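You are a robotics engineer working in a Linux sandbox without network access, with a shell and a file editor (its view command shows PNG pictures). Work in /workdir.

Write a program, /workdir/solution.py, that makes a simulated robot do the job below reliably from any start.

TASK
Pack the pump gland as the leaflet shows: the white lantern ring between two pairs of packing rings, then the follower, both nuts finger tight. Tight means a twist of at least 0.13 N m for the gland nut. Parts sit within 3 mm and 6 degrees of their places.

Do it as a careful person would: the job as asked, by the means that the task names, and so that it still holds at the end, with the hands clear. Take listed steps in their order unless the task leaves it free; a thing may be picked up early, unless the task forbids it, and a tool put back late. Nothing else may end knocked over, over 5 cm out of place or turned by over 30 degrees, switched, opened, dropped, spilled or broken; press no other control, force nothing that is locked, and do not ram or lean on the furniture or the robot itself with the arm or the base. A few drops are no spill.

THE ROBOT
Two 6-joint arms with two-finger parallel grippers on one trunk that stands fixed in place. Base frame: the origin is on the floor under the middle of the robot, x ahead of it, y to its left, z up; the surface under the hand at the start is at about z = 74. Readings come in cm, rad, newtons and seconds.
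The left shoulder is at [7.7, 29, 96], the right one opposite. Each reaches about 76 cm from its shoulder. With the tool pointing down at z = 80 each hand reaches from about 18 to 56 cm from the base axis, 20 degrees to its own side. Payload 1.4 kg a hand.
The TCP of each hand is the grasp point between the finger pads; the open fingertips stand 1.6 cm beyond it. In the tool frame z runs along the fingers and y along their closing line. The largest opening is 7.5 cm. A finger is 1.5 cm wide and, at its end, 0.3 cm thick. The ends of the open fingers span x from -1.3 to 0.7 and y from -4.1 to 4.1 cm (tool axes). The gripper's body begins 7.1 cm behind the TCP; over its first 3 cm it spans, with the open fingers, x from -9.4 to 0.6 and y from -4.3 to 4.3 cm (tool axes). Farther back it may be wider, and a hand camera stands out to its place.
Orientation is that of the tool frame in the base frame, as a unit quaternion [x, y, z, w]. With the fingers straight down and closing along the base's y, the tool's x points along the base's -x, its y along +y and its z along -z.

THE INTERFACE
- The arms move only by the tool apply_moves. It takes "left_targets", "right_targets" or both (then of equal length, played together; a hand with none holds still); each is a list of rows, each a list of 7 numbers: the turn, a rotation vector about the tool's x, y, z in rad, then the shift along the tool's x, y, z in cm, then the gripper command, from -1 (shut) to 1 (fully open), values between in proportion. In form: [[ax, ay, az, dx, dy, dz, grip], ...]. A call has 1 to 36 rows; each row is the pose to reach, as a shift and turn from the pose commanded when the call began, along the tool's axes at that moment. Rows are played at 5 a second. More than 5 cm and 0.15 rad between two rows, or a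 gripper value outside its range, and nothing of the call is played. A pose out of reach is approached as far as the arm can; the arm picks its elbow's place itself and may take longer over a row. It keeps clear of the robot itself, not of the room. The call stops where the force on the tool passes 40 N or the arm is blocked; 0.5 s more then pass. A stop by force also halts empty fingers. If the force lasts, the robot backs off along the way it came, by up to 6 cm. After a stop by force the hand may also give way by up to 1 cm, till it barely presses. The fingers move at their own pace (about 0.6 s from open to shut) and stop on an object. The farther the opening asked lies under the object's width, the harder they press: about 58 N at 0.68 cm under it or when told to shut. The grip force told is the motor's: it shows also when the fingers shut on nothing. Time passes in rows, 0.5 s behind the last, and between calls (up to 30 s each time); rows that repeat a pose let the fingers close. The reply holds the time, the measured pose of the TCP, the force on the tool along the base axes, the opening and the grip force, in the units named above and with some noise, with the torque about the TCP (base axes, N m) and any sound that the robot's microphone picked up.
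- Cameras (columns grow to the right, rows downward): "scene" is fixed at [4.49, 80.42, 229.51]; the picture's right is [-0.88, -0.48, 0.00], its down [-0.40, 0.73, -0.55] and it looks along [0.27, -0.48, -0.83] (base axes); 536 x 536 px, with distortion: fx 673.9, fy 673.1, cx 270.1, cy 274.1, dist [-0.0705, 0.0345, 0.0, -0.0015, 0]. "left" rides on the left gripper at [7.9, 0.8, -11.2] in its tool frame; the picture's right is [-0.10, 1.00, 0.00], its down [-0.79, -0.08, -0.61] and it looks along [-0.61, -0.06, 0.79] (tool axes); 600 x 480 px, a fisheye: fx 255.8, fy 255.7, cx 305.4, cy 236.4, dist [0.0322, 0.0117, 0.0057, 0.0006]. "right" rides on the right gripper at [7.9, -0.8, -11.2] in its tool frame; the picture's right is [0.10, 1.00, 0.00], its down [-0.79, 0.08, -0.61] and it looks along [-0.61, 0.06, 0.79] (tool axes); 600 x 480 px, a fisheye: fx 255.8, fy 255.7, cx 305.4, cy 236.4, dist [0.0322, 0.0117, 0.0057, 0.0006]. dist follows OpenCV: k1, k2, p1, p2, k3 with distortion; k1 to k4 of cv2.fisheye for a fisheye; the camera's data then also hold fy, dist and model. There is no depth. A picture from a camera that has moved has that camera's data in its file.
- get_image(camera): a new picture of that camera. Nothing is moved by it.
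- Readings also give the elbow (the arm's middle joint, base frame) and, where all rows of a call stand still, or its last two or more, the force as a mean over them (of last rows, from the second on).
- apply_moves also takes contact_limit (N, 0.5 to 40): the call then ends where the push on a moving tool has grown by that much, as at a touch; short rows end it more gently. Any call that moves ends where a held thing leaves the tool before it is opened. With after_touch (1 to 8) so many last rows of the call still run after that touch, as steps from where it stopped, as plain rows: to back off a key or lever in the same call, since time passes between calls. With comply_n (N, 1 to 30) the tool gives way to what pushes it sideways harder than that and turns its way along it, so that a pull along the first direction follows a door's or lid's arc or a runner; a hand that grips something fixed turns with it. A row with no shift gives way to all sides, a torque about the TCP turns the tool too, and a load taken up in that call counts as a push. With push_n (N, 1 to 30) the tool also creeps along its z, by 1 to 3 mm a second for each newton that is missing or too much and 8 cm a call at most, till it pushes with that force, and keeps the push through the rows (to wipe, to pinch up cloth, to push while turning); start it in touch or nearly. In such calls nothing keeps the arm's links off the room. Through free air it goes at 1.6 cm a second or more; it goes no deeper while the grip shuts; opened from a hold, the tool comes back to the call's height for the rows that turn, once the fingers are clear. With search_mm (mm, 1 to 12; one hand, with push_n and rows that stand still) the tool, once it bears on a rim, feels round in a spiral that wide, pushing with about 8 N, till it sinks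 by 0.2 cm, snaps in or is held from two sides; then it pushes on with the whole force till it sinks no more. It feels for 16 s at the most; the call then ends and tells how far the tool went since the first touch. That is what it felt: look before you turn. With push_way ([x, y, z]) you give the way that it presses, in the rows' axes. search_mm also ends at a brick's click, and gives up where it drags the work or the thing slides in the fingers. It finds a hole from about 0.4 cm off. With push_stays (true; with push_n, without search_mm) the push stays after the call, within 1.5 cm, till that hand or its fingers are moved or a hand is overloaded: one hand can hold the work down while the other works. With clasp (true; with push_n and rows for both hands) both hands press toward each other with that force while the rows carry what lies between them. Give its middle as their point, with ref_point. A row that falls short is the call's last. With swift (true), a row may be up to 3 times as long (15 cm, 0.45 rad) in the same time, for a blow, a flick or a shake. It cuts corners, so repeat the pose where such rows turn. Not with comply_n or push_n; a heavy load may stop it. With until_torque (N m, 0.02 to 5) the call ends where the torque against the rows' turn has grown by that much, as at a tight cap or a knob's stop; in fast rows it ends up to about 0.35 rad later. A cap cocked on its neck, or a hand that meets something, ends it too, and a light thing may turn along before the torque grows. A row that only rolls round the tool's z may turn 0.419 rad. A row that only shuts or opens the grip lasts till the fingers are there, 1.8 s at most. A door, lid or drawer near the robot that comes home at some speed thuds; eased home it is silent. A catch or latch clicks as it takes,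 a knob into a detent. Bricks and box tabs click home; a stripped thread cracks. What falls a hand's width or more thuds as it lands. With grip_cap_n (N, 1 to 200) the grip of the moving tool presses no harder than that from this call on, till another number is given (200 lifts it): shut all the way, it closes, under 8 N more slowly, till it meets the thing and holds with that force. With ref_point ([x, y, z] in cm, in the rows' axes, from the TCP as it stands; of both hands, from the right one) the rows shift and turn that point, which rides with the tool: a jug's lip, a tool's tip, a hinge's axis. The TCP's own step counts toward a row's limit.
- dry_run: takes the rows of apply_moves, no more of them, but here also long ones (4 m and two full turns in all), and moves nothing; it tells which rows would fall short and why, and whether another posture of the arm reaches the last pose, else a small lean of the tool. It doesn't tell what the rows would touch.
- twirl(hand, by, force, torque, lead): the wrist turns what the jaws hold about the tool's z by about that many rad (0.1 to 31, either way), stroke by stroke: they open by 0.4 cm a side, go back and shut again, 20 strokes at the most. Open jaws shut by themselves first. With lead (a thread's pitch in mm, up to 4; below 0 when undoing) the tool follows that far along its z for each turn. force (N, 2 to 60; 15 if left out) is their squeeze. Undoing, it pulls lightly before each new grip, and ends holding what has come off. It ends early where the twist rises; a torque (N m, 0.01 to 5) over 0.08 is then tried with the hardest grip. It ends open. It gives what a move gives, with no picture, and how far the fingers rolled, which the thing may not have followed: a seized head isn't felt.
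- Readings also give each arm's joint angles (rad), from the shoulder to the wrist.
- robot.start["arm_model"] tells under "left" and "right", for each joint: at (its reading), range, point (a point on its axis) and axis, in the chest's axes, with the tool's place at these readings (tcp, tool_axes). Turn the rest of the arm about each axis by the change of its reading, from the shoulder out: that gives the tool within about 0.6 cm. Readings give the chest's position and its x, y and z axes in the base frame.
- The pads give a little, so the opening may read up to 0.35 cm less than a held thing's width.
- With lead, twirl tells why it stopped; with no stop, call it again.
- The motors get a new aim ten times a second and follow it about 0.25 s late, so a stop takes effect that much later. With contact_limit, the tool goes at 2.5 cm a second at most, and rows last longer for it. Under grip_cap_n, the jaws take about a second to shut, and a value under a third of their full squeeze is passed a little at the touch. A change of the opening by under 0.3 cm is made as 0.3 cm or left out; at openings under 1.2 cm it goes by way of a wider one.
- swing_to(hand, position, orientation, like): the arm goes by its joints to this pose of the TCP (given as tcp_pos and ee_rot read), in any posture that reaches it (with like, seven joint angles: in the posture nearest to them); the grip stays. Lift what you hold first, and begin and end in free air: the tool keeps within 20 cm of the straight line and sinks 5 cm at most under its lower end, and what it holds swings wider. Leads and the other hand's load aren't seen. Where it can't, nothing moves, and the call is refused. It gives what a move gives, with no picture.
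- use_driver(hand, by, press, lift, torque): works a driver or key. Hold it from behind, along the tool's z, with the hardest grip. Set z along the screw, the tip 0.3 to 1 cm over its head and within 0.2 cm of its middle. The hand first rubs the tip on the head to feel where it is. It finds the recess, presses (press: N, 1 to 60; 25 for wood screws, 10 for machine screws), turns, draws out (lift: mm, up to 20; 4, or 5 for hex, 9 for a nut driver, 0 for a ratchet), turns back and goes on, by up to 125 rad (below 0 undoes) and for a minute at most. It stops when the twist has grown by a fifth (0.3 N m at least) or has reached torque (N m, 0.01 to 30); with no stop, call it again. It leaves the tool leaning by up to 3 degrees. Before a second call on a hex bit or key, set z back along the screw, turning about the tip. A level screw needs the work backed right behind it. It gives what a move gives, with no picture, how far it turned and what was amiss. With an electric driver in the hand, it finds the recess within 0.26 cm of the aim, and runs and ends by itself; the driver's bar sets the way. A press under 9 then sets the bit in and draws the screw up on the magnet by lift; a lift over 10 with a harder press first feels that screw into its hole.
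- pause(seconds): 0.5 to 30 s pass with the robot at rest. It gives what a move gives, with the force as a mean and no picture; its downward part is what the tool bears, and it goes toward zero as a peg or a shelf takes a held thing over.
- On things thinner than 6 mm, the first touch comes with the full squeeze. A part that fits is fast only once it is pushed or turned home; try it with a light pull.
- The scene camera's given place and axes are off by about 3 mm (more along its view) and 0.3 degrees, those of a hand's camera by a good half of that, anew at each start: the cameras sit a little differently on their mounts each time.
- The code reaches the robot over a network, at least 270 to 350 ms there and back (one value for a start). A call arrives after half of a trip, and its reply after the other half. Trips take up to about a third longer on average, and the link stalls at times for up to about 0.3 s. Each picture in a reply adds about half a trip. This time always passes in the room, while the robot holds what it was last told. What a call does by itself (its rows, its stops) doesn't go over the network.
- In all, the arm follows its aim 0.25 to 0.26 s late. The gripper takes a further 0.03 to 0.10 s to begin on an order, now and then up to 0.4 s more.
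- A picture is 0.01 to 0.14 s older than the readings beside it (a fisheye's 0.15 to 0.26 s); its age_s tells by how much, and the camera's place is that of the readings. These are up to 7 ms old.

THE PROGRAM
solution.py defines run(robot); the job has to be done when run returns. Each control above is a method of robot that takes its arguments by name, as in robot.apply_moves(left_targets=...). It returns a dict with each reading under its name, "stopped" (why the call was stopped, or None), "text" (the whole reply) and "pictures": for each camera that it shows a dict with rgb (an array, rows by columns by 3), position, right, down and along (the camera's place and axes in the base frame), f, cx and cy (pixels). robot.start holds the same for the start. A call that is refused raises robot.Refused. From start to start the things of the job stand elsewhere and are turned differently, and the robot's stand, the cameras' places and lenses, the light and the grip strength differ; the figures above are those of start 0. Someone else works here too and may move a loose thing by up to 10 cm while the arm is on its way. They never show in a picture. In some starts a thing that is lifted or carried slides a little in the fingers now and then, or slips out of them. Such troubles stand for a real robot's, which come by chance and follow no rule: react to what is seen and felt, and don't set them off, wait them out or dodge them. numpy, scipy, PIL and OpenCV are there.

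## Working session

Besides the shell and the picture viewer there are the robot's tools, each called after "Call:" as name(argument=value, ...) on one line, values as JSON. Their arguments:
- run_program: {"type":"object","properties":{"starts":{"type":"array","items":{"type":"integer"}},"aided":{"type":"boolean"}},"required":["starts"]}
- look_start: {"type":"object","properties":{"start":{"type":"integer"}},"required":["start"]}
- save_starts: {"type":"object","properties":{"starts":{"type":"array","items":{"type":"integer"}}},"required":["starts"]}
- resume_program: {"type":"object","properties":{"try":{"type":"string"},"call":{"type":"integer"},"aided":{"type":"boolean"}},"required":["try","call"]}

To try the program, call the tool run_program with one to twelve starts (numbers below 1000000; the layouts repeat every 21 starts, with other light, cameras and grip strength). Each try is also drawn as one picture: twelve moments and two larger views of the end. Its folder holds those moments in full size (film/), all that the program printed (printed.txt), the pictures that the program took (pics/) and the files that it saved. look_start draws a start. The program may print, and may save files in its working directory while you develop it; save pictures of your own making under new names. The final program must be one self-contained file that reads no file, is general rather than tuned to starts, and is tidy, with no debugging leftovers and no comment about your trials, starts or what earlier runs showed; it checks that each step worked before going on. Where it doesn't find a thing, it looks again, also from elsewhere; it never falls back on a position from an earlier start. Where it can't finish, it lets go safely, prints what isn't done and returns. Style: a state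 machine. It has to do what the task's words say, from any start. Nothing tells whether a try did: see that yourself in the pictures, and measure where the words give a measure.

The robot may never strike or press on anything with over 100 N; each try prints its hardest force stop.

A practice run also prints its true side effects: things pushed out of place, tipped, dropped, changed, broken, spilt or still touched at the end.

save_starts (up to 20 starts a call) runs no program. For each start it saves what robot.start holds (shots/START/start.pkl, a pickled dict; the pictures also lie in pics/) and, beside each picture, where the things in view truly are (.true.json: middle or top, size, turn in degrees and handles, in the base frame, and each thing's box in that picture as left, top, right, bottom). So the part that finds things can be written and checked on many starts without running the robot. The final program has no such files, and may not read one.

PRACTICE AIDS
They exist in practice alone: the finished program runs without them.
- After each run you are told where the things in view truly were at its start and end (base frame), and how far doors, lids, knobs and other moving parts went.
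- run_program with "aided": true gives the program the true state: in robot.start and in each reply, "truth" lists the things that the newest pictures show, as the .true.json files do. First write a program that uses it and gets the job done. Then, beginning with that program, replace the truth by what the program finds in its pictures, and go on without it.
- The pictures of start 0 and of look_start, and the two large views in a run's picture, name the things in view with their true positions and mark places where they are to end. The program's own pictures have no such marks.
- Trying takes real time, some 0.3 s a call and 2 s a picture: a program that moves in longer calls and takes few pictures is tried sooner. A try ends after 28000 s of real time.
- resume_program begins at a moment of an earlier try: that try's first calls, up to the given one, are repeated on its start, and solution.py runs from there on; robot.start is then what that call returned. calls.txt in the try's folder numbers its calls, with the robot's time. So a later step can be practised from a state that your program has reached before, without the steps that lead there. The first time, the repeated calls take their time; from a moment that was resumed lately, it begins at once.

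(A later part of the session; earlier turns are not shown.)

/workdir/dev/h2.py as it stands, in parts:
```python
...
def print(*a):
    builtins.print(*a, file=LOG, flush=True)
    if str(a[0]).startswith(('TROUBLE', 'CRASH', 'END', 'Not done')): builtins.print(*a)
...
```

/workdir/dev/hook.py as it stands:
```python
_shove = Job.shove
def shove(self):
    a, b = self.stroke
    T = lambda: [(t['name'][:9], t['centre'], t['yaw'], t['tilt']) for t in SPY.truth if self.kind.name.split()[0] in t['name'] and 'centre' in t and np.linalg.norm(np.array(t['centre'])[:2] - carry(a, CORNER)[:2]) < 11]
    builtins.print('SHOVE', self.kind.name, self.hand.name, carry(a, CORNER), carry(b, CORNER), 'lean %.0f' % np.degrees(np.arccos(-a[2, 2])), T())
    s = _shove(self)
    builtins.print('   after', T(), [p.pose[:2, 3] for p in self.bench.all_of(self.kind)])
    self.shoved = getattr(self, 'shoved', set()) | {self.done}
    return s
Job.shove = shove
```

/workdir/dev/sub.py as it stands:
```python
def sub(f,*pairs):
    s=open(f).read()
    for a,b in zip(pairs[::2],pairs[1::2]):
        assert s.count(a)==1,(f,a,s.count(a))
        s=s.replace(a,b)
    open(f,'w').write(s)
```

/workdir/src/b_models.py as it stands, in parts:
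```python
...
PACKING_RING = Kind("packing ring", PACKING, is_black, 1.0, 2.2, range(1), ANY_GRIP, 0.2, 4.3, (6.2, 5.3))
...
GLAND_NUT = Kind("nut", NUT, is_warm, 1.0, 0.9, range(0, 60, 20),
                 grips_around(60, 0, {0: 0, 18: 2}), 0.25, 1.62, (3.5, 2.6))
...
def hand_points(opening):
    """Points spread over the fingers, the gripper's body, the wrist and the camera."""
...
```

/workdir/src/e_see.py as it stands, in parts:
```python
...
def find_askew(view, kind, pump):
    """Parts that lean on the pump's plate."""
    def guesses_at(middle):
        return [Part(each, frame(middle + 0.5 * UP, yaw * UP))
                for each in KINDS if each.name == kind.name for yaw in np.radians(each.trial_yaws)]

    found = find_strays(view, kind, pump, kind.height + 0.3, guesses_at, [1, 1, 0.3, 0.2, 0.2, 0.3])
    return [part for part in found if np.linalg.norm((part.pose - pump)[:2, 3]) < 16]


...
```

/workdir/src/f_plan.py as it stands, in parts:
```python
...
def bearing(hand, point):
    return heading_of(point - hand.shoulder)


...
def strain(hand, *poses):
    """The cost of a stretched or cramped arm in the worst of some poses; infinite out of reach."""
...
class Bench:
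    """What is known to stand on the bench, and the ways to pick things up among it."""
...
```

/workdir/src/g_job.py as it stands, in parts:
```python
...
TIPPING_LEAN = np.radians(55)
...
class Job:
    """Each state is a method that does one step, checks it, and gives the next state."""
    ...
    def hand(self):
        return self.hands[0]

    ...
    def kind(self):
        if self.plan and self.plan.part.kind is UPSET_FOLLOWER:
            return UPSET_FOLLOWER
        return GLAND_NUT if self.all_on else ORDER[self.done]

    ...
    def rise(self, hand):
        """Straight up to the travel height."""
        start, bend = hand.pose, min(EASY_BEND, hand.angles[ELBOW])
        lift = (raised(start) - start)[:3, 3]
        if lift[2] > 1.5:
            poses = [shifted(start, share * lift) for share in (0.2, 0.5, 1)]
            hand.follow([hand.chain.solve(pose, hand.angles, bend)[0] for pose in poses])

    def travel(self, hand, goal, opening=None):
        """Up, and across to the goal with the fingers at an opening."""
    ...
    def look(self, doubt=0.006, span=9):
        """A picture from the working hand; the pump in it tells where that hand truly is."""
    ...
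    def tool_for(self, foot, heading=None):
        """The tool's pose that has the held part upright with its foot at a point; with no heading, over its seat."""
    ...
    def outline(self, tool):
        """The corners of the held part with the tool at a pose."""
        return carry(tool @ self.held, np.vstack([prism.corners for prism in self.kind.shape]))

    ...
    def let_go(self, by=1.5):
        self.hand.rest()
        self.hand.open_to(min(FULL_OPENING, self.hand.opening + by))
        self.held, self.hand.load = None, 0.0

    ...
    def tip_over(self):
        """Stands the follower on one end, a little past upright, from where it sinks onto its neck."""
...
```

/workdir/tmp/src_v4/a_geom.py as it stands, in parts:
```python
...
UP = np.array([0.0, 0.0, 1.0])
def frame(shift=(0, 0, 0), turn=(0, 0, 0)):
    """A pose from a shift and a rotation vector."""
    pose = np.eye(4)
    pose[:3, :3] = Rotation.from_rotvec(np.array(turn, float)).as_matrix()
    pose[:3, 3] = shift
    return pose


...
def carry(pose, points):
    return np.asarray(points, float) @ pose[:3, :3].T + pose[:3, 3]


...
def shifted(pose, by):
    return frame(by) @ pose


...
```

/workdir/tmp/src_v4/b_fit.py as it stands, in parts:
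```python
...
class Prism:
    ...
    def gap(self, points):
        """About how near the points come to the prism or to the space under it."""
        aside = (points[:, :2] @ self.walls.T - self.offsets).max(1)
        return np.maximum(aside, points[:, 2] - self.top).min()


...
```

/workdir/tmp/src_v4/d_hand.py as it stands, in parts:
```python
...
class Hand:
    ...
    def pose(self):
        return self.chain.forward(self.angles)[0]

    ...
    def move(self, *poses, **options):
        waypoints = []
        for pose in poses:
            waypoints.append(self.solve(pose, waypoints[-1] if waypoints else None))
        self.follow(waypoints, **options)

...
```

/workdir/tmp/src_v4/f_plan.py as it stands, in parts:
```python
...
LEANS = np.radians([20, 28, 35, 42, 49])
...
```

```bash
cd /workdir && sed -n 330,620p src/g_job.py
```

```text
        self.bench.take_stock(self.look(0.012, 14))
        return self.choose

    def set_down(self):
        hand = self.hand
        for spot in self.bench.free_spots():
            tool = self.tool_for(spot, bearing(hand, spot))
            room = np.r_[carry(tool, hand_points(FULL_OPENING)), self.outline(tool)]
            if self.bench.gap(room) > 1.5 and strain(hand, tool) < 1:
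                break
        self.travel(hand, shifted(tool, 4 * UP))
        self.look()
        hand.move(shifted(tool, UP), shifted(tool, -0.3 * UP), pace=0.3, free=False)
        self.bench.parts.append(Part(self.kind, frame(spot, yaw_of(tool @ self.held) * UP)))
        self.let_go()
        return self.choose

    def align(self):
        """Brings the part just over the shaft or stud, where a dip will put it on."""
        hand, short = self.hand, 0.05 if self.kind is GLAND_NUT else 0.1
        top = self.seat[:3, 3] + (AIMS[self.setbacks % len(AIMS)] - short) * level_way(self.plan.seat_heading)
        near, skew_limit = (0.08, 2.5) if self.kind is GLAND_FOLLOWER else (0.08 if self.kind is GLAND_NUT else 0.11, 5)
        self.travel(hand, self.tool_for(top + 2 * UP))
        for leeway in 0.02 * np.array([0, 0, 0, 1, 2, 3, 4, 5]):
            foot = self.see_held()[:3, 3]
            goal = self.tool_for(hand.dip_end(top, top[2] + 0.5))
            shift, turn = (goal @ self.held)[:3, 3] - foot, turn_of(goal @ inverse(hand.pose))
            aside = np.linalg.norm(hand.dip_end(foot, top[2]) - top)
            square = self.kind is not GLAND_FOLLOWER or abs(turn[2]) < 0.03
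            if aside < 0.2 and foot[2] < top[2] - 0.1 or aside < near + leeway and shift[2] > -0.5 and square:
                return self.start_nut if self.kind is GLAND_NUT else self.thread_shaft
            if np.degrees(np.linalg.norm(turn[:2])) > skew_limit or aside > 0.8:
                hand.move(shifted(goal, 0.5 * UP), pace=0.3)
            else:
                hand.home_in(foot, shift, turn)
        raise Trouble(f"the {self.kind.name} can't be lined up")

    def thread_shaft(self):
        foot = (self.hand.pose @ self.held)[:3, 3]
        self.hand.dip(foot, foot[2] - self.seat[2, 3] + 1.4)
        part = self.see_held()
        if part[2, 3] > self.seat[2, 3] - 0.55 or np.linalg.norm((part - self.seat)[:2, 3]) > 0.45:
            raise Trouble(f"the {self.kind.name} didn't go over the shaft")
        return self.thread_studs if self.kind is GLAND_FOLLOWER else self.drop_ring

    def drop_ring(self):
        self.lower_to(FLANGE_TOP + 0.7)
        self.look()
        if (self.hand.pose @ self.held)[2, 3] > TABLE + SHAFT_TOP - 1.2:
            raise Trouble(f"the {self.kind.name} sticks on the shaft")
        self.let_go()
        self.setbacks = 0
        return self.check_ring

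    def check_ring(self):
        view, pump = self.look(), self.bench.pump[:3, 3]
        facing = frame(pump, heading_of(pump - view.eye[:3, 3]) * UP)
        fit = fit_thing(view, FREE_SHAFT, facing, [0.04] * 3 + [0.002] * 3)
        if fit.share > 0.7 - 0.1 * self.setbacks:
            return self.next_part()
        self.setbacks += 1
        return self.tamp_ring if self.setbacks < 6 else self.give_up

    def tamp_ring(self):
        """Presses with both fingertips on a ring that hangs at the bore's mouth, and stirs it."""
        hand, heading = self.hand, self.plan.seat_heading

        def tool(height, aside=(0, 0, 0)):
            return grip_pose(PACKING_RING, self.on_axis(height) + aside, heading, self.plan.lean)

        hand.move(tool(SHAFT_TOP - 0.7), pace=0.3)
        hand.open_to(3.3)
        stir = [tool(FLANGE_TOP - 0.3, 0.25 * level_way(heading + way)) for way in STIR_WAYS]
        hand.move(tool(FLANGE_TOP - 0.3), *stir, tool(FLANGE_TOP + 1.5), pace=0.2, free=False)
        hand.open_to(5.8)
        return self.check_ring

    def thread_studs(self):
        hand, touch = self.hand, STUD_TOP - FOLLOWER_NECK
        for twist in (0, 0.04, 0.06, 0.08):
            self.lower_to(touch + 0.5)
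            foot = self.see_held()[:3, 3]
            turn = turn_of(self.tool_for(foot) @ inverse(hand.pose))[2]
            down = self.on_axis(touch - 1.2) - foot
            wriggle = [np.r_[down, 0, 0, turn + side * twist] for side in (0, 1, -1, 0)]
            hand.nudge(foot, np.r_[0, 0, 0, 0, 0, turn], *wriggle, free=False)
            if self.see_held()[2, 3] < TABLE + touch - 0.35:
                return self.seat_follower
        raise Trouble("the follower doesn't go over the studs")

    def seat_follower(self):
        hand = self.hand
        for press in (0.8, 1.5, 2.2, 3.0):
            self.lower_to(STACK_TOP - press)
            foot = self.see_held()[:3, 3]
            if foot[2] < TABLE + STACK_TOP + 0.2:
                self.lower_to(foot[2] - TABLE)
                self.let_go()
                self.bench.fitted = [(FOLLOWER, self.bench.pump @ frame(STACK_TOP * UP))]
                return self.next_part()
            hand.nudge(foot, *[(0, 0, -0.5) + 0.3 * level_way(way) for way in STIR_WAYS], free=False)
        raise Trouble("the follower doesn't go down on the packing")

    def start_nut(self):
        """Sets the nut on the stud, turns it, and tries with a light pull whether it has caught."""
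        hand, seat, first = self.hand, self.seat[:3, 3], self.plan.seat_heading
        self.nuts[self.side] = Nut(self.plan, frame(seat - 0.2 * UP, (first - STROKE) * UP))
        foot = (hand.pose @ self.held)[:3, 3]
        hand.dip(foot, foot[2] - seat[2] + 0.7)
        self.see_held()
        stroke = [self.tool_for(seat - 0.45 * UP, first - share * STROKE) for share in np.linspace(0.1, 1, 10)]
        hand.move(*stroke, free=False)
        hand.nudge(seat, 0.8 * UP, free=False)
        self.look()
        foot = (hand.pose @ self.held)[:3, 3]
        if foot[2] > seat[2] + 0.05 or not self.holding:
            raise Trouble("the nut hasn't caught the thread")
        hand.nudge(foot, -0.1 * UP, free=False)
        self.note_nut(np.clip(foot[2], seat[2] - 0.3, seat[2] - 0.05), hand.heading)
        self.held = None
        return self.grip_nut

    def at_nut(self, heading, rise=0.0):
        return grip_pose(GLAND_NUT, self.nut.pose[:3, 3] + rise * UP, heading, self.plan.lean)

    def flats_heading(self, share=0.15):
        """The heading nearest to a share of the stroke at which the fingers meet two flats of the nut."""
        middle = self.plan.seat_heading - share * STROKE
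        return middle + wrap(yaw_of(self.nut.pose) - middle, np.pi / 3)

    def swing(self, heading, **options):
        """Swings the hand about the nut on the stud."""
        way = heading - self.hand.heading
        shares = np.linspace(1, 0, 2 + int(abs(way) / 0.235))[1:]
        self.hand.move(*[self.at_nut(heading - share * way) for share in shares], **options)

    def note_nut(self, height, yaw):
        self.nut.pose = frame((*self.seat[:2, 3], height), yaw * UP)

    def see_nut(self, rises, yaws):
        """The best fit of the nut on its stud, from guesses around its last known pose."""
        view, screens = self.look(), [(PUMP, self.bench.pump)]
        view.blocked = view.unlit
        guesses = [self.nut.pose @ frame(rise * UP, np.radians(yaw) * UP) for rise, yaw in product(rises, yaws)]
        fits = [fit_thing(view, NUT_OVER_FOLLOWER, guess, ON_STUD, 0, screens) for guess in guesses]
        return max(fits, key=lambda fit: fit.share)

    def reach_nut(self):
        """Brings the open fingers to the nut on a stud."""
        self.plan, self.nut.turned = self.nut.plan, 0.0
        self.use(self.plan.hand)
        self.travel(self.hand, self.at_nut(self.flats_heading(0.5), 3), GLAND_NUT.openings[0])
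        fit = self.see_nut((0,) if self.all_on else (-0.2, 0, 0.25, 0.5), (0, 20, 40))
        self.nut.seen = fit.share > 0.5
        if self.nut.seen:
            self.note_nut(fit.pose[2, 3], yaw_of(fit.pose))
        self.hand.move(*[self.at_nut(self.flats_heading(0.5), rise) for rise in (2, 0.2)], pace=0.25)
        return self.grip_nut

    def grip_nut(self):
        """Swings the open fingers back to the start of a stroke and shuts them on the nut."""
        hand = self.hand
        hand.wanted = GLAND_NUT.openings[0]
        hand.expect(hand.solve(self.at_nut(self.flats_heading())))
        self.swing(self.flats_heading())
        for most in (2.0, 0.6):
            self.look()
            error = (self.at_nut(hand.heading) - hand.pose)[:3, 3]
            if np.linalg.norm(error) > most:
                raise Trouble("the fingers don't get round the nut on the stud")
            if np.linalg.norm(error) > (0.15 if self.all_on else 0.3):
                hand.home_in(hand.pose[:3, 3], error)
            if np.linalg.norm(error) < 0.6:
                break
        hand.open_to(0, grip_cap_n=FIRM_GRIP_FORCE if self.all_on else GRIP_FORCE)
        if not 0.9 < hand.opening / GLAND_NUT.width < 1.25:
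            if not self.nut.seen and not self.all_on:
                del self.nuts[self.side]
            raise Trouble("the fingers missed the nut on the stud")
        return self.tighten_nut if self.all_on else self.run_nut_down

    def turn_nut(self, heading):
        before = self.hand.heading
        self.swing(heading, free=False)
        turn = before - self.hand.heading
        self.note_nut(self.nut.pose[2, 3] - PITCH * turn / (2 * np.pi), self.hand.heading)
        self.nut.turned += turn

    def run_nut_down(self):
        """One stroke. Neither nut is tightened before both are down, or the follower would tilt."""
        nut = self.nut
        self.turn_nut(self.plan.seat_heading - STROKE)
        bears = self.hand.twist - nut.drag > SNUG
        if nut.pose[2, 3] < TABLE + NUT_DOWN + 0.2 or bears:
            fit = self.see_nut((-0.15, 0, 0.15), (0,))
            if fit.share > 0.5:
                self.note_nut((nut.pose[2, 3] + fit.pose[2, 3]) / 2, yaw_of(nut.pose))
            if nut.pose[2, 3] < TABLE + NUT_DOWN + 0.2 * bears:
                self.let_go()
                self.next_part()
                return self.grip_nut if self.all_on else self.choose
        nut.drag += 0.4 * (self.hand.twist - nut.drag)
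        return self.grip_nut if nut.turned < MOST_TURNS else self.give_up

    def tighten_nut(self):
        """One stroke in short steps, which ends where the twist has risen enough."""
        hand, nut = self.hand, self.nut
        for heading in np.arange(hand.heading, self.plan.seat_heading - STROKE, -TIGHTENING_STEP)[1:]:
            self.turn_nut(heading)
            pried_open = hand.opening > GLAND_NUT.width + 0.04
            if hand.twist - nut.drag > (SNUG if pried_open else TIGHT):
                return self.leave_nut
        return self.grip_nut if nut.turned < MOST_TURNS else self.give_up

    def leave_nut(self):
        """A nut that still turned may have eased the other, so they are tried by turns until neither gives."""
        self.nut.twist = self.hand.twist - self.nut.drag
        self.let_go()
        self.stood_fast.append(self.nut.turned < 0.35)
        if self.stood_fast[-2:] != [True, True]:
            return self.reach_nut if len(self.stood_fast) < MOST_VISITS else self.give_up
        print("Done; the nuts stand fast at", " and ".join(f"{nut.twist:.2f}" for nut in self.nuts.values()), "N m")
        return self.withdraw

    def recover(self):
        hand = self.hand
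        self.troubles += 1
        self.setbacks += 1
        if self.troubles > MOST_TROUBLES:
            return self.give_up
        hand.rest()
        if self.holding:
            return self.align if self.setbacks % len(AIMS) and self.plan.seat_heading is not None else self.set_down
        over_seat = self.held is not None and np.linalg.norm((hand.pose @ self.held - self.seat)[:2, 3]) < 1.5
        self.held, hand.load = None, 0.0
        hand.wanted = max(hand.opening, self.kind.openings[1])
        if self.kind is GLAND_NUT and self.nut:
            hand.open_to(GLAND_NUT.openings[0])
            return self.reach_nut
        self.rise(hand)
        if self.bench.pump is None:
            return self.locate_pump
        if self.plan:
            self.bench.forget(self.plan.part)
            self.bench.failed.append(self.plan)
        self.bench.take_stock(self.look(0.012, 14))
        return self.count_rings if over_seat and self.kind in (PACKING_RING, LANTERN_RING) else self.choose

    def count_rings(self):
        """A ring that got away over the shaft has gone into the bore if the bench is one short."""
        self.bench.parts, self.lookouts = [], 0
        while len(self.bench.all_of(self.kind)) < ORDER[self.done:].count(self.kind):
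            if self.lookouts == len(LOOKOUTS):
                self.use(self.plan.hand)
                over_shaft = self.on_axis(SHAFT_TOP + 1)
                self.travel(self.hand, grip_pose(self.kind, over_shaft, self.plan.seat_heading, self.plan.lean))
                return self.check_ring
            self.go_to_lookout()
            self.bench.take_stock(self.look(0.012, 14))
        return self.choose

    def give_up(self):
        print("Not done:", ", ".join([kind.name for kind in ORDER[self.done:]] + ["tightening the nuts"]))
        if self.holding:
            with suppress(Trouble, self.hand.robot.Refused):
                self.set_down()
        with suppress(Trouble, self.hand.robot.Refused):
            self.let_go()
        return self.withdraw

    def withdraw(self):
        with suppress(Trouble, self.hand.robot.Refused):
            self.park(self.hand)
        return None


def run(robot):
    job = Job(robot)
    state = job.begin
    while state:
        try:
            state = state()
        except Exception as trouble:
            print(trouble)
            state = job.recover if job.troubles <= MOST_TROUBLES else None
```

```bash
cd /workdir && cat src/f_plan.py && cat dev/h2.py | head -120
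```

```text
# ------------------------------------------------------------------ planning

TRAVEL_HEIGHT = 15.5                       # of the fingers over the bench, clear of the pump
LEANS = np.radians([20, 28, 35, 42, 49])
STROKE = np.radians(120)                   # one turn of the wrist at a nut
SWEEP_HEIGHT = 3.4                         # over any part that lies flat
DRAG_LENGTH = 8
RELAY_COST = 8                             # of setting a part down to take it anew
TRUNK_FRONT, TRUNK_SIDE = 13, 21           # the robot doesn't let a hand in there
LEAFLET_SLOPE = 0.33                       # how far the leaflet leans back for each cm of height

Plan = namedtuple("Plan", "cost hand part heading lean opening seat_heading")


def tip_pose(point, heading, lean):
    """The tool's pose with its fingertips down at a point."""
    tool = hand_pose((0, 0, 0), heading, lean)
    return shifted(tool, point - 0.2 * level_way(heading) - carry(tool, CORNER))


def grip_pose(kind, foot, heading, lean):
    """The tool's pose that holds a part whose foot is at that point."""
    return tip_pose(foot + kind.grip_height * UP, heading, lean)


def raised(pose):
    """The tool's pose, lifted to the travel height if it is lower."""
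    return shifted(pose, max(0, TABLE + TRAVEL_HEIGHT - carry(pose, CORNER)[2]) * UP)


def can_tip_over(kind, grip, lean):
    """Whether this is a follower that lies neck up, held so that the hand can stand it on one end."""
    return kind is UPSET_FOLLOWER and lean == LEANS[-1] and abs(np.cos(grip)) < 0.1


def bearing(hand, point):
    return heading_of(point - hand.shoulder)


def awkwardness(hand, point, heading, lean):
    return (wrap(heading - bearing(hand, point)) / 1.2) ** 2 + ((lean - 0.58) / 0.28) ** 2


def strain(hand, *poses):
    """The cost of a stretched or cramped arm in the worst of some poses; infinite out of reach."""
    chain, angles, worst = hand.chain, None, 0
    for pose in poses:
        angles, miss = chain.solve(pose, angles)
        bend = angles[ELBOW]
        if miss > 0.05 or bend > 2.6 or np.minimum(angles - chain.low, chain.high - angles).min() < 0.08:
            return np.inf
        worst = max(worst, 16 * max(0, 1.2 - bend, bend - 2.25) ** 2)
    return worst


def cramp(tool):
    """The cost of a hand that comes too near to the robot's own trunk."""
    x, y, _ = carry(tool, hand_points(FULL_OPENING)).T
    return 2 * (TRUNK_FRONT - x[np.abs(y) < TRUNK_SIDE].min(initial=TRUNK_FRONT))


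class Bench:
    """What is known to stand on the bench, and the ways to pick things up among it."""

    def __init__(self):
        self.pump, self.parts, self.leaflet = None, [], np.zeros((0, 2))
        self.fitted, self.failed = [], []

    def take_stock(self, view):
        """Enters the parts that a picture shows, and gives them."""
        screens = [(PUMP, self.pump)] + self.fitted
        self.leaflet = np.r_[self.leaflet, find_leaflet(view, screens)]
        found = find_parts(view, screens, self.parts)
        self.parts = found + [part for part in self.parts if not any(part.overlaps(new) for new in found)]
        return found

    def all_of(self, kind):
        return [part for part in self.parts if part.kind.name == kind.name]

    def forget(self, part):
        self.parts = [other for other in self.parts if other is not part]

    def gap(self, points, but=None):
        """How near some points come to anything on the bench but one part."""
        things = [(PUMP, self.pump)] + [(part.kind.shape, part.pose) for part in self.parts if part is not but]
        gaps = []
        for shape, pose in things:
            local = carry(inverse(pose), points)
            if np.linalg.norm(local[:, :2], axis=1).min() < 15:
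                gaps += [prism.gap(local) for prism in shape]
        if len(self.leaflet):
            card = Prism(np.c_[self.leaflet, np.zeros(len(self.leaflet))], TABLE, TABLE + 27)
            gaps.append(card.gap(points - (points[:, 2:] - TABLE) * (LEAFLET_SLOPE, 0, 0)))
        return min(gaps, default=np.inf)

    def pick_cost(self, hand, part, heading, lean):
        """The cost of taking a part this way, and the fingers' opening for it."""
        tool = grip_pose(part.kind, part.pose[:3, 3], heading, lean)
        cost = strain(hand, tool, shifted(tool, 3 * UP))
        if cost == np.inf:
            return cost, None
        cost += min(2, 0.4 * strain(hand, raised(tool))) + cramp(tool)
        gaps = [self.gap(carry(tool, hand_points(opening)), part) for opening in part.kind.openings]
        return min((cost + tight + 6 * max(0, 1.2 - gap) ** 2 if gap > 0.1 else np.inf, opening)
                   for tight, (gap, opening) in enumerate(zip(gaps, part.kind.openings)))

    def seat_cost(self, hand, kind, seat, grip, lean):
        """The cost of the best way to hold a part over its seat, and the hand's heading: None for a relay."""
        foot = seat[:3, 3]
        if kind is UPSET_FOLLOWER:
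            return 0 if can_tip_over(kind, grip, lean) else RELAY_COST, None
        if kind is GLAND_FOLLOWER and lean == LEANS[-1]:
            return RELAY_COST, None
        if kind is GLAND_FOLLOWER:
            ways = [[yaw_of(seat) + grip - turn_in_grip(kind, grip) + half] for half in (0, np.pi)]
        elif kind is GLAND_NUT:
            ways = [bearing(hand, foot) + np.array([0.5, -0.5]) * STROKE - aside for aside in (0, 0.1, 0.2)]
        else:
            ways = [[bearing(hand, foot) + aside] for aside in (0, -0.3, 0.3)]

        def cost_of(way):
            poses = [grip_pose(kind, foot + rise * UP, heading, lean) for heading in way for rise in (0, 1)]
            return np.mean([awkwardness(hand, foot, heading, lean) for heading in way]) + strain(hand, *poses)

        cost, heading = min((cost_of(way), way[0]) for way in ways)
        return (cost, heading) if cost < RELAY_COST else (RELAY_COST, None)

    def letdowns(self, hand, part, heading, lean):
        """A cost for each failed try that was much like this one."""
        return sum((1 + (plan.lean == lean) + (abs(wrap(plan.heading - heading)) < 0.3))
                   for plan in self.failed if plan.hand is hand and plan.part.distance(part) < 2)

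    def free_spots(self):
        """Places on the bench, those first that both hands reach best."""
        handy, spots = self.pump[:3, 3] - (16, 0, 0), BENCH[::10, 75:175:10].reshape(-1, 3)
        return sorted(spots, key=lambda spot: np.linalg.norm((spot - handy) * (2, 1, 0)))

    def best_stroke(self, hand, strokes):
        """The tool's poses at the ends of the best of some strokes (merit, start, end) of the fingertips, or None."""
        best, most_merit = None, -np.inf
        for (merit, *points), aside, lean in product(strokes, (0, -0.7, 0.7), LEANS[::2]):
            ends = [tip_pose(point, bearing(hand, points[0]) + aside, lean) for point in points]
            room = min(2, *[self.gap(carry(end, hand_points(SHUT))) for end in ends])
            if room > 0.3 and merit + room > most_merit:
                merit += room - 0.2 * strain(hand, *ends)
                best, most_merit = (ends, merit) if merit > most_merit else (best, most_merit)
        return best

    def sweeps(self, kind, standing):
        """Strokes across parts that stand on their edge; the more room one has to fall, the better."""
        for (middle, across), side, run_up in product(standing, (-1, 1), (4, 2.4)):
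            way, top = side * level_way(across), middle + min(SWEEP_HEIGHT, 1.5 * kind.radius) * UP
            room = np.clip(self.gap(middle + np.outer((3, 5), way)), 0, 4)
            yield 0.7 * room + 0.3 * run_up, top - run_up * way, top + 4 * way

    def drags(self, hand, part):
        """Strokes that draw a part by its bore; the nearer and the more in the open they end, the better."""
        mouth = carry(part.pose, part.kind.height * UP)
        corners = carry(part.pose, np.vstack([prism.corners for prism in part.kind.shape]))
        for aside in np.radians(range(-120, 121, 15)):
            shift = -DRAG_LENGTH * level_way(bearing(hand, mouth) + aside)
            gaps = [self.gap(corners + share * shift) for share in (0.25, 0.5, 0.75, 1)]
            for depth in (min(1, part.kind.height - 0.25), 0.5) if min(gaps) > -0.2 else ():
                yield min(gaps[-1], 5) + 4 * (np.cos(aside) + depth), mouth - depth * UP, mouth - depth * UP + shift

    def plan(self, hands, parts, seat):
        """The cheapest way to bring one of the parts to its seat, or None. The first hand is preferred."""
        options = []
        for hand, part, lean in product(hands, parts, LEANS):
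            foot = part.pose[:3, 3]
            far = np.linalg.norm(foot - hand.shoulder) / 8 + 0.3 * (hand is not hands[0])
            for grip, cost in part.kind.grips.items():
                heading = wrap(yaw_of(part.pose) + np.radians(grip))
                if abs(wrap(heading - bearing(hand, foot))) < 1.9:
                    cost += far + awkwardness(hand, foot, heading, lean) + self.letdowns(hand, part, heading, lean)
                    options.append((cost, hand, part, grip, heading, lean))
        best, seat_costs = None, {}
        for cost, hand, part, grip, heading, lean in sorted(options, key=lambda option: option[0]):
            limit = best.cost if best else np.inf
            if cost >= limit:
                break
            key = hand, lean, part.kind, grip if part.kind in (GLAND_FOLLOWER, UPSET_FOLLOWER) else None
            if key not in seat_costs:
                seat_costs[key] = self.seat_cost(hand, part.kind, seat, np.radians(grip), lean)
            seat_cost, seat_heading = seat_costs[key]
            if cost + seat_cost < limit:
                pick_cost, opening = self.pick_cost(hand, part, heading, lean)
                if cost + seat_cost + pick_cost < limit:
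                    best = Plan(cost + seat_cost + pick_cost, hand, part, heading, lean, opening, seat_heading)
        return best


# ---- dev harness
import pickle, time, os, sys, types, traceback
np.set_printoptions(precision=2, suppress=True, linewidth=200)
D = np.radians
import builtins
LOG = open('dev.txt', 'w')
def print(*a):
    builtins.print(*a, file=LOG, flush=True)
    if str(a[0]).startswith(('TROUBLE', 'CRASH', 'END', 'Not done')): builtins.print(*a)
class Spy:
    def __init__(s, robot, n=0):
        s.robot = robot; s.start = robot.start; s.log = []; s.n = n; s.t = 0; s.truth = []
        s.keep(robot.start)
    def keep(s, rep):
        s.t = rep.get('t', s.t)
        if rep.get('truth') and rep.get('pictures'): s.truth = rep['truth']
    def __getattr__(s, name):
        f = getattr(s.robot, name)
        if not callable(f) or name == 'Refused': return f
        def call(**kw):
            rep = f(**kw); s.n += 1; s.keep(rep)
            s.log.append((s.n, name, kw, {k: v for k, v in rep.items() if k != 'pictures'}))
            if name != 'get_image':
                h = kw.get('hand') or ('left' if 'left_targets' in kw else 'right')
                extra = [l for l in rep['text'].split('\n') if not l.startswith(('t:', 'left_', 'right_', 'chest', 'truth')) and 'allow a turn' not in l]
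                print('   #%d t%.0f %s rows %d F' % (s.n, s.t, h[0], len(kw.get(h + '_targets', []))), rep[h + '_force'], 'T', rep[h + '_wrist_torque'], 'w', rep[h + '_gripper_width'], rep[h + '_grasp_force'], ('STOPPED %s' % rep['stopped']) if rep.get('stopped') else '', ' '.join(extra)[:300])
            return rep
        return call
def picklable():
    m = sys.modules.setdefault('devsol', types.ModuleType('devsol'))
    for k, c in list(globals().items()):
        if isinstance(c, (type, types.FunctionType)) and c.__module__ in ('<run_path>', 'devsol', '__main__', 'solution'): c.__module__ = 'devsol'; setattr(m, k, c)
NAMED = {k.name: k for k in ORDER}
Kind.__reduce__ = lambda k: (kind_named, (k.name,))
def kind_named(n): return NAMED[n]
SPY = None; FITS = []; VIEWS = []
_fit_thing = fit_thing
def fit_thing(view, shape, guess, doubt, span=0, screens=()):
    f = _fit_thing(view, shape, guess, doubt, span, screens)
    if not hasattr(view, 'fits'): view.fits = []
    view.fits.append((shape, inverse(view.eye) @ f.pose, [(o, inverse(view.eye) @ p) for o, p in screens], f, view.blocked, guess, doubt))
    if shape is FREE_SHAFT: print('      MOUTH %.2f/%d' % (f.share, f.count), [(t['name'][0], t['centre'][2]) for t in view.truth if 'ring' in t['name'] and t['centre'][2] > 75])
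    return f
def show(view):
    fits = getattr(view, 'fits', [])
    fits = [f for f in fits if f[3].share > .6 or f is fits[0] or f is fits[-1]][:14]
    a, b, c, d = (170, 40, 430, 260); sc = 3
    im = cv2.resize((255 * (view.rgb[b:d, a:c, ::-1] / 255) ** .75).astype(np.uint8), None, fx=sc, fy=sc, interpolation=cv2.INTER_CUBIC)
    keep = view.blocked
    for f in fits:
        view.blocked = f[4]
        for u in visible_edges(view, f[0], f[1], f[2])[1]:
            cv2.circle(im, tuple(np.rint((u - (a, b) + .5) * sc * 16 - 8).astype(int)), 14, (0, 255, 255) if f[0] is PUMP else (0, 0, 255), -1, cv2.LINE_AA, 4)
    view.blocked = keep
    cv2.imwrite('o_%03d_%s.jpg' % (view.n, view.state), im, [cv2.IMWRITE_JPEG_QUALITY, 85])
def flush():
    while VIEWS:
        v = VIEWS.pop()
        show(v)
        pickle.dump(dict(picture=v.picture, eye=v.eye, blocked=np.packbits(v.first_blocked), truth=v.truth, state=v.state, extra=v.extra, fits=[([k for k, g in globals().items() if g is f[0] and k.isupper()], f[1], f[3].share, f[3].count, f[5], f[6]) for f in getattr(v, 'fits', [])]), open('v_%03d.pkl' % v.n, 'wb'))
_view_init = View.__init__
def view_init(self, picture): _view_init(self, picture); self.picture = picture
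View.__init__ = view_init
_picture = Hand.picture
def picture(self):
    flush(); v = _picture(self); v.n = SPY.n; v.state = SPY.state; v.truth = SPY.truth; v.first_blocked = v.blocked.copy()
    v.extra = dict(hand=self.name, mount=self.mount, opening=self.opening, angles=self.angles, pump=SPY.job.bench.pump, held=SPY.job.held, done=SPY.job.done); VIEWS.append(v); return v
Hand.picture = picture
_follow = Hand.follow
def follow(self, waypoints, *a, **k):
    at = self.angles; m = self.motors
    try: return _follow(self, waypoints, *a, **k)
    finally:
        i = lambda x: np.rint(1000 * x).astype(int).tolist()
        print('      want', i(waypoints[-1] - at), 'miss', i(waypoints[-1] - self.angles), 'trail', i(self.command - self.motors), 'lag', i(self.lag))
Hand.follow = follow
_look = Job.look
def look(self, *a, **k):
    before = self.hand.offset; v = _look(self, *a, **k); f = max((x[3] for x in v.fits), key=lambda f: f.share); h = self.hand
    print('   @%d pump %.2f/%d%s' % (v.n, f.share, f.count, (' 2:%.2f/%.2f' % (v.fits[0][3].share, v.fits[1][3].share) if len(v.fits) > 1 else '') + ' NOANCHOR' * (not v.anchored)), 'jump', h.pose[:3, 3] - h.chain.forward(h.angles - h.offset + before)[0][:3, 3], 'off', (1000 * h.offset).round().astype(int), 'corner', carry(inverse(self.bench.pump) @ h.pose, CORNER))
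    return v
Job.look = look
_see = Job.see_part
def see(self, view, *a, **k):
    try: return _see(self, view, *a, **k)
    finally:
        f = view.fits[-1][3]; P = inverse(self.bench.pump) @ f.pose; H = inverse(self.hand.pose) @ f.pose
        T = [t for t in view.truth if t['name'].split()[-1 if 'gland' in t['name'] else 0] in self.kind.name and 'centre' in t]
        t = min(T, key=lambda t: np.linalg.norm(np.array(t['centre']) - f.pose[:3, 3]), default=None)
        print('      part %.2f/%d' % (f.share, f.count), P[:3, 3], 'tilt', np.degrees(P[:2, 2]).round(1), 'yaw %.1f' % np.degrees(yaw_of(P)), 'inhand', H[:3, 3], 'TRUE' if t else '', *([t['centre'], t['yaw'], t['tilt']] if t else []))
Job.see_part = see
_see_nut = Job.see_nut
def see_nut(self, *a):
    f = _see_nut(self, *a); T = [t for t in SPY.truth if 'nut' in t['name'] and 'centre' in t]
    t = min(T, key=lambda t: np.linalg.norm(np.array(t['centre']) - f.pose[:3, 3]), default=None)
    print('      nut %.2f/%d z %.2f reckoned %.2f yaw %.0f reckoned %.0f drag %.2f' % (f.share, f.count, f.pose[2, 3] - TABLE, self.nut.pose[2, 3] - TABLE, np.degrees(yaw_of(f.pose)) % 60, np.degrees(yaw_of(self.nut.pose)) % 60, self.nut.drag), *(['TRUE', t['centre'], t['yaw'] % 60] if t else []))
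    return f
Job.see_nut = see_nut
def dump(job, state):
    picklable()
    for h in job.hands: h.robot = None
    pickle.dump((SPY.n, state, job.__dict__), open('s_%03d_%s.pkl' % (SPY.n, state), 'wb'))
    for h in job.hands: h.robot = SPY
RESUME = PATCH = FRESH = None; STOP_AT = None; STOP_ON_TROUBLE = False
def run(robot):
    global SPY
    if RESUME:
        picklable(); job = Job.__new__(Job); n, name, job.__dict__ = pickle.load(open(RESUME, 'rb')); SPY = Spy(robot, n)
        for h in job.hands: h.robot = SPY
        if PATCH: name = PATCH(job) or name
        state = getattr(job, name)
    elif FRESH:
        SPY = Spy(robot, FRESH[2]); SPY.start = pickle.load(open('/workdir/shots/%d/start.pkl' % FRESH[0], 'rb')); job = Job(SPY); job.done = FRESH[1]
        for h in job.hands:
            h.calibrate(View(SPY.start['pictures'][h.name])); h.note(robot.start); h.asked = None; h.rest()
        state = job.locate_pump
    else:
        SPY = Spy(robot); job = Job(SPY); state = job.begin
```

```bash
cd /workdir && python - <<'E'
exec(open('dev/sub.py').read())
sub('src/e_see.py', "    return [part for part in found if np.linalg.norm((part.pose - pump)[:2, 3]) < 16]", "    return [part for part in found if np.linalg.norm((part.pose - pump)[:2, 3]) < 16 and part.pose[2, 2] > 0.87]")
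E
sed -n 120,160p dev/h2.py; sed -n 70,90p runs/042_start334/calls.txt | cut -c1-160; ./mk.sh dev/hook.py 'FRESH=(334,2,83)' 'STOP_AT=lambda job,s: job.done==3'
```

```text
        SPY = Spy(robot); job = Job(SPY); state = job.begin
    SPY.job = job
    try:
        while state:
            SPY.state = state.__name__; dump(job, SPY.state); p = job.plan
            print('== %s done %d call %d t %.0f' % (SPY.state, job.done, SPY.n, SPY.t), *(['%s %s cost %.1f at' % (p.hand.name, p.part.kind.name, p.cost), p.part.pose[:3, 3], 'head %.0f lean %.0f open %.1f seat %.0f' % (np.degrees(p.heading), np.degrees(p.lean), p.opening, np.degrees(p.seat_heading or np.nan))] if SPY.state == 'descend' else []))
            if STOP_AT and STOP_AT(job, SPY.state): break
            try: state = state()
            except (Trouble, robot.Refused) as trouble:
                print('TROUBLE', SPY.state, job.done, SPY.n, trouble)
                state = None if STOP_ON_TROUBLE else job.recover
    except Exception: print('CRASH', traceback.format_exc())
    finally:
        flush(); pickle.dump(SPY.log, open('log.pkl', 'wb')); print('END done', job.done, 't', SPY.t, 'pump', job.bench.pump if job.bench.pump is None else (job.bench.pump[:2, 3], np.degrees(yaw_of(job.bench.pump)).round(1)))
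70 126.7 s get_image
71 129.8 s apply_moves
72 132.1 s apply_moves
73 132.5 s get_image
74 134.8 s apply_moves
75 135.2 s get_image
76 137.3 s apply_moves
77 139.0 s apply_moves
78 140.6 s apply_moves
79 140.9 s get_image
80 143.3 s apply_moves
81 143.6 s get_image
82 146.7 s apply_moves
83 147.8 s swing_to
84 148.1 s get_image
85 152.6 s apply_moves
86 152.9 s get_image
87 157.9 s apply_moves
88 158.9 s swing_to
89 162.6 s apply_moves
90 162.8 s get_image
```

Call:
resume_program(try="042_start334", call=83, aided=true)

```text
start 334: the program ran to its end; ended at 347 s after 88 calls; force stops 0; side effects: none; picture: runs/044_start334/film.png
truly, at the start (base frame, cm): packing ring middle [51.1, -0.7, 74.5], turned -86.0 degrees; packing ring middle [39.2, 0.9, 74.5], turned -124.0 degrees; lantern ring middle [45.6, -7.5, 74.7], turned -103.0 degrees; packing ring middle [62.6, 1.3, 74.5], turned -102.0 degrees; packing ring middle [44.4, 9.9, 74.5], turned -113.0 degrees; gland follower middle [58.9, -41.3, 75.3], turned -81.0 degrees; gland nut middle [55.9, -30.5, 74.5], turned -117.0 degrees; gland nut middle [41.6, -37.2, 74.5], turned -86.0 degrees
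truly, at the end (base frame, cm): lantern ring middle [54.0, -20.0, 79.1], turned -45.0 degrees; packing ring middle [62.6, 1.3, 74.5], turned -102.0 degrees; packing ring middle [44.4, 9.9, 74.5], turned -113.0 degrees; gland follower middle [58.9, -41.3, 75.3], turned -81.0 degrees; gland nut middle [55.9, -30.5, 74.5], turned -117.0 degrees; gland nut middle [41.6, -37.2, 74.5], turned -86.0 degrees; leaflet middle [80.2, -17.0, 87.3], turned -84.0 degrees
SHOVE lantern ring right [57.14 -8.7  77.3 ] [49.15 -8.27 77.3 ] lean 49 [('lantern r', [52.6, -8.9, 76.2], -94.0, 90)]
   after [] []
END done 3 t 346.2 pump (array([ 54.32, -19.91]), np.float64(-0.2))
```

```bash
cd /workdir && grep -E '^==|TROUBLE' runs/044_start334/dev.txt | cut -c1-150 | awk '{printf "%s | ", $2" "$6} END{print ""}'; grep -E '^== descend' runs/044_start334/dev.txt; cat dev/flip.py dev/force.py
```

```text
locate_pump 85 | choose 91 | search 91 | choose 95 | search 95 | choose 99 | search 99 | choose 103 | search 103 | choose 107 | search 107 | choose 111 | search 111 | choose 115 | search 115 | choose 119 | search 119 | choose 123 | search 123 | shove 127 | choose 133 | search 133 | choose 137 | approach 137 | descend 141 | grasp 148 | align 150 | thread_shaft 164 | drop_ring 166 | check_ring 170 | choose 171 | 
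== descend done 2 call 141 t 301 right lantern ring cost 6.2 at [44.95 -8.26 74.15] head 1 lean 35 open 6.2 seat 12
# dev: upset the follower at random spots, let the program turn it back
CYCLES = [0]; RNG = np.random.default_rng()
_can = can_tip_over
def can_tip_over(kind, grip, lean): return _can(UPSET_FOLLOWER if kind is GLAND_FOLLOWER else kind, grip, lean)
_seat = Bench.seat_cost
def seat_cost(self, hand, kind, seat, grip, lean): return _seat(self, hand, UPSET_FOLLOWER if kind is GLAND_FOLLOWER else kind, seat, grip, lean)
Bench.seat_cost = seat_cost
_spots = Bench.free_spots
def free_spots(self):
    if SPY.job.kind is GLAND_FOLLOWER and SPY.state == 'tip_over':
        c = np.array([RNG.uniform(36, 62), RNG.uniform(-44, -22), TABLE]); return sorted(_spots(self), key=lambda s: np.linalg.norm(s - c))
    return _spots(self)
Bench.free_spots = free_spots
_tip = Job.tip_over
def tip_over(self):
    k = self.kind; r = _tip(self); CYCLES[0] += 1
    pass
    print('END tip', 'back' if k is UPSET_FOLLOWER else 'dev ', [(t['centre'], t['yaw'], t['tilt']) for t in SPY.truth if 'follower' in t['name'] and 'centre' in t], [p.kind is UPSET_FOLLOWER for p in self.bench.all_of(GLAND_FOLLOWER)])
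    return r
Job.tip_over = tip_over
_begin = Job.begin
def begin(self):
    self.done = 5; return _begin(self)
Job.begin = begin
STOP_AT = lambda j, s: CYCLES[0] >= 6
MOST_TROUBLES = 8
_plan = Bench.plan
def plan(self, *a):
    job = SPY.job
    if job.done in (0, 2, 4, 5) and job.done not in getattr(job, 'shoved', ()) and job.lookouts < 9: return None
    return _plan(self, *a)
Bench.plan = plan
```

View /workdir/runs/044_start334/film.png

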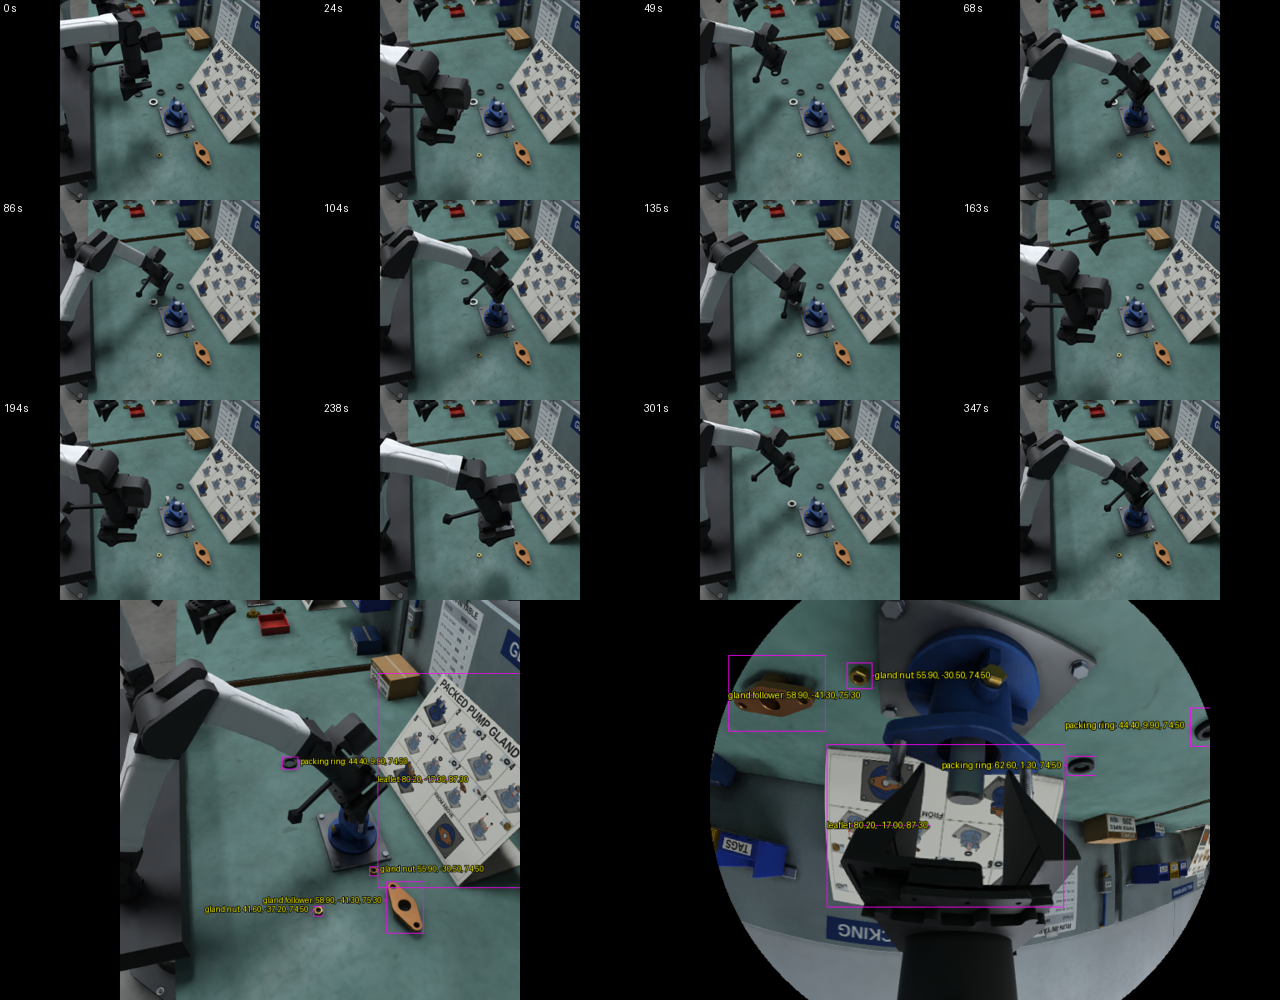

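```bash
cd /workdir && sed -n 60,153p src/b_models.py; cat > dev/edge.py <<'E'
# dev: stand parts on edge (or on the plate's rim), let the program deal with them
STAGED = set(); RNG = np.random.default_rng()
def staging(job): return job.done in STAGE and job.done not in STAGED and not job.all_on
_seat = Bench.seat_cost
def seat_cost(self, hand, kind, seat, grip, lean):
    if staging(SPY.job) and STAGE[SPY.job.done] == 'edge': return (0 if lean == LEANS[-1] else 30), None
    if staging(SPY.job): return 0, None
    return _seat(self, hand, kind, seat, grip, lean)
Bench.seat_cost = seat_cost
_set_down = Job.set_down
def true_parts(job): return [(t['centre'], t['yaw'], t['tilt']) for t in SPY.truth if job.kind.name.split()[-1 if 'gland' in job.kind.name else 0] in t['name'] and 'centre' in t]
def set_down(self):
    global TIPPING_LEAN
    if not staging(self): return _set_down(self)
    STAGED.add(self.done); hand = self.hand
    if STAGE[self.done] == 'edge':
        keep = TIPPING_LEAN; TIPPING_LEAN = D(42)
        try: r = self.tip_over()
        finally: TIPPING_LEAN = keep
    else:
        r = self.choose
        for _ in range(200):
            a = RNG.choice([np.pi, np.pi / 2, -np.pi / 2]); off = RNG.uniform(0.05, 0.4) * self.kind.radius
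            spot = carry(self.bench.pump @ frame(turn=a * UP), np.array([PLATE_HALF + off, RNG.uniform(-3, 3), 1.0]))
            tool = self.tool_for(spot, bearing(hand, spot) + RNG.uniform(-1, 1))
            room = np.r_[carry(tool, hand_points(self.hand.opening + 1.5)), self.outline(tool)] + 0.3 * UP
            if self.bench.gap(room) > 0.25 and strain(hand, tool) < 1: break
        self.travel(hand, shifted(tool, 4 * UP)); self.look()
        hand.move(shifted(tool, UP), shifted(tool, 0.1 * UP), pace=0.3, free=False)
        self.let_go(); self.rise(hand); self.look(0.012, 14)
    builtins.print('STAGED', self.kind.name, true_parts(self))
    if self.kind is PACKING_RING or self.kind is GLAND_NUT: pass
    return r
Job.set_down = set_down
E
grep -n "PUMP = " -A12 src/b_models.py | head -30
```

```text
@dataclass(eq=False)
class Kind:
    """A kind of part, and how it is found and held."""
    name: str
    shape: list
    colour: object
    height: float
    radius: float          # of its round middle
    trial_yaws: range      # degrees; where the search for its turn begins
    grips: dict            # the hand's headings in the part's frame (degrees), each with a cost
    grip_height: float     # of the fingers' lowest corner over its foot
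    width: float           # as the gripper reads it
    openings: tuple        # of the fingers on the way to it: with room to spare, and in a tight spot
    weight: float = 0.0    # N, where it matters to the arm


def grips_around(period, first, costs):
    return {middle + aside: cost for middle in range(first, 360, period)
            for off, cost in costs.items() for aside in (-off, off)}


ANY_GRIP = grips_around(15, 0, {0: 0})
PACKING_RING = Kind("packing ring", PACKING, is_black, 1.0, 2.2, range(1), ANY_GRIP, 0.2, 4.3, (6.2, 5.3))
LANTERN_RING = Kind("lantern ring", LANTERN, is_white, 1.4, 2.2, range(1), ANY_GRIP, 0.3, 4.35, (6.2, 5.3))
GLAND_FOLLOWER = Kind("follower", FOLLOWER, is_warm, 2.5, 2.8, range(0, 180, 20),
                      grips_around(180, 90, {0: 0, 15: 0, 28: 1.5, 39: 3}), 1.0, 5.2, (7.5, 7.0), 3.7)
UPSET_FOLLOWER = Kind("follower", FOLLOWER_NECK_UP, is_warm, 2.5, 2.8, range(0, 180, 12),
                      ANY_GRIP, 1.2, 4.35, (6.6, 5.6), 3.7)
GLAND_NUT = Kind("nut", NUT, is_warm, 1.0, 0.9, range(0, 60, 20),
                 grips_around(60, 0, {0: 0, 18: 2}), 0.25, 1.62, (3.5, 2.6))
KINDS = [GLAND_FOLLOWER, UPSET_FOLLOWER, LANTERN_RING, PACKING_RING, GLAND_NUT]


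def turn_in_grip(kind, grip):
    """How far a part turns as the fingers shut on it: the follower, till its straight sides lie flat."""
    off = wrap(grip - np.pi / 2, np.pi)
    return off - np.clip(off, -0.29, 0.29) if kind is GLAND_FOLLOWER else 0.0


@dataclass(eq=False)
class Part:
    kind: Kind
    pose: np.ndarray

    def distance(self, other):
        return np.linalg.norm(self.pose[:2, 3] - other.pose[:2, 3])

    def overlaps(self, other):
        return self.distance(other) < 0.7 * (self.kind.radius + other.kind.radius)


# A finger's cross-sections: z, least x, thickness. Its edge toward the camera is straight.
SHUT, FULL_OPENING = 0.1, 7.5
FINGER_X = 0.75
CORNER = np.array([FINGER_X, 0, 1.6])      # the lowest point between the fingers of a leaning hand
FINGER = [(1.6, -0.4, 0.15), (-1.0, -2.85, 0.6), (-3.4, -5.85, 1.7), (-4.6, -9.4, 2.0), (-6.5, -9.4, 2.4)]


def fingertips(opening):
    """The fingertips' outline as the hand's own camera sees it, in the tool's frame."""
    lines = []
    for side in (-1, 1):
        inner = side * opening / 2
        tip, end = (FINGER_X, inner, 1.6), (FINGER_X, inner + side * 0.15, 1.6)
        lines += [([end, (FINGER_X, inner + side * 0.45, 0.0)], (0, side, 0)),
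                  ([tip, end], (0, 0, 1)),
                  ([tip, (-0.4, inner, 1.6), (-1.35, inner, 0.6)], (0, -side, 0))]
    return [Wire(lines, DARK, 0.06)]


def hand_blocks(opening):
    """The corners of convex blocks that make up the fingers and the gripper's body."""
    blocks = [[(x, y, z) for x in (FINGER_X, -9.4) for y in (-4.6, 0, 4.6) for z in (-6.3, -10)]]
    for side in (-1, 1):
        for pair in zip(FINGER, FINGER[1:]):
            blocks.append([(x, side * (opening / 2 + y), z) for z, back, thick in pair
                           for x in (FINGER_X, back) for y in (0, thick)])
    return [np.array(block) for block in blocks]


@cache
def hand_points(opening):
    """Points spread over the fingers, the gripper's body, the wrist and the camera."""
    points = []
    for z in np.arange(1.6, -6.6, -0.5):
        back, thick = (np.interp(-z, [-row[0] for row in FINGER], [row[i] for row in FINGER]) for i in (1, 2))
        points += [(x, side * (opening / 2 + y), z) for x in np.linspace(FINGER_X, back, 5)
                   for side in (-1, 1) for y in (0, thick)]
    half = 4.6 + (FULL_OPENING - opening) / 2
    points += product(np.linspace(FINGER_X, -9.4, 7), np.linspace(-half, half, 9), (-6.5, -10))
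    points += product((2, 4, 6, 8, 9.5), (-2.3, 0, 2.3), (-9.8, -13))
    points += [(-4.5 + 4 * np.cos(a), 4 * np.sin(a), z) for a in np.arange(0, 6.2, 0.52) for z in range(-12, -29, -2)]
    return np.array(points)
10:PUMP = [
11-    Prism([(x, y, 0) for x in (-6.9, 6.9) for y in (-8.43, 8.43)], 0, 0.95, NOT_GREEN, foot=False, step=0.8),
12-    Prism([(0, 0, 5.78)], 0.95, 2.31, BLUE, rounding=0.1, step=0.5),
13-    Prism([(0, 0, 3.2)], 2.31, 7.2),
14-    Prism([(-5, 0, 0.8), (-3, 0, 0.8)], 2.31, 5.8),
15-    Prism([(0, 0, 3.51), (0, 4.77, 1.33), (0, -4.77, 1.33)], 7.2, FLANGE_TOP, BLUE, BLUE,
16-          [(0, 0, 2.27)], BLUE, rounding=0.08, foot=False),
17-    Prism([(0, 0, 1.255)], 6.3, SHAFT_TOP, ANY, rounding=0.2, foot=False, step=0.2),
18-    Prism([(0, STUD_Y, 0.48)], FLANGE_TOP, STUD_TOP, ANY, rounding=0.12, step=0.2),
19-    Prism([(0, -STUD_Y, 0.48)], FLANGE_TOP, STUD_TOP, ANY, rounding=0.12, step=0.2),
20-]
21-PACKING = [Prism([(0, 0, 2.183)], 0.03, 0.97, DARK, None, [(0, 0, 1.26)], DARK, True, rounding=0.23, step=0.2)]
22-LANTERN = [Prism([(0, 0, 2.177)], 0.04, 1.36, ANY, None, [(0, 0, 1.27)], LIGHT, rounding=0.05, step=0.2)]
```

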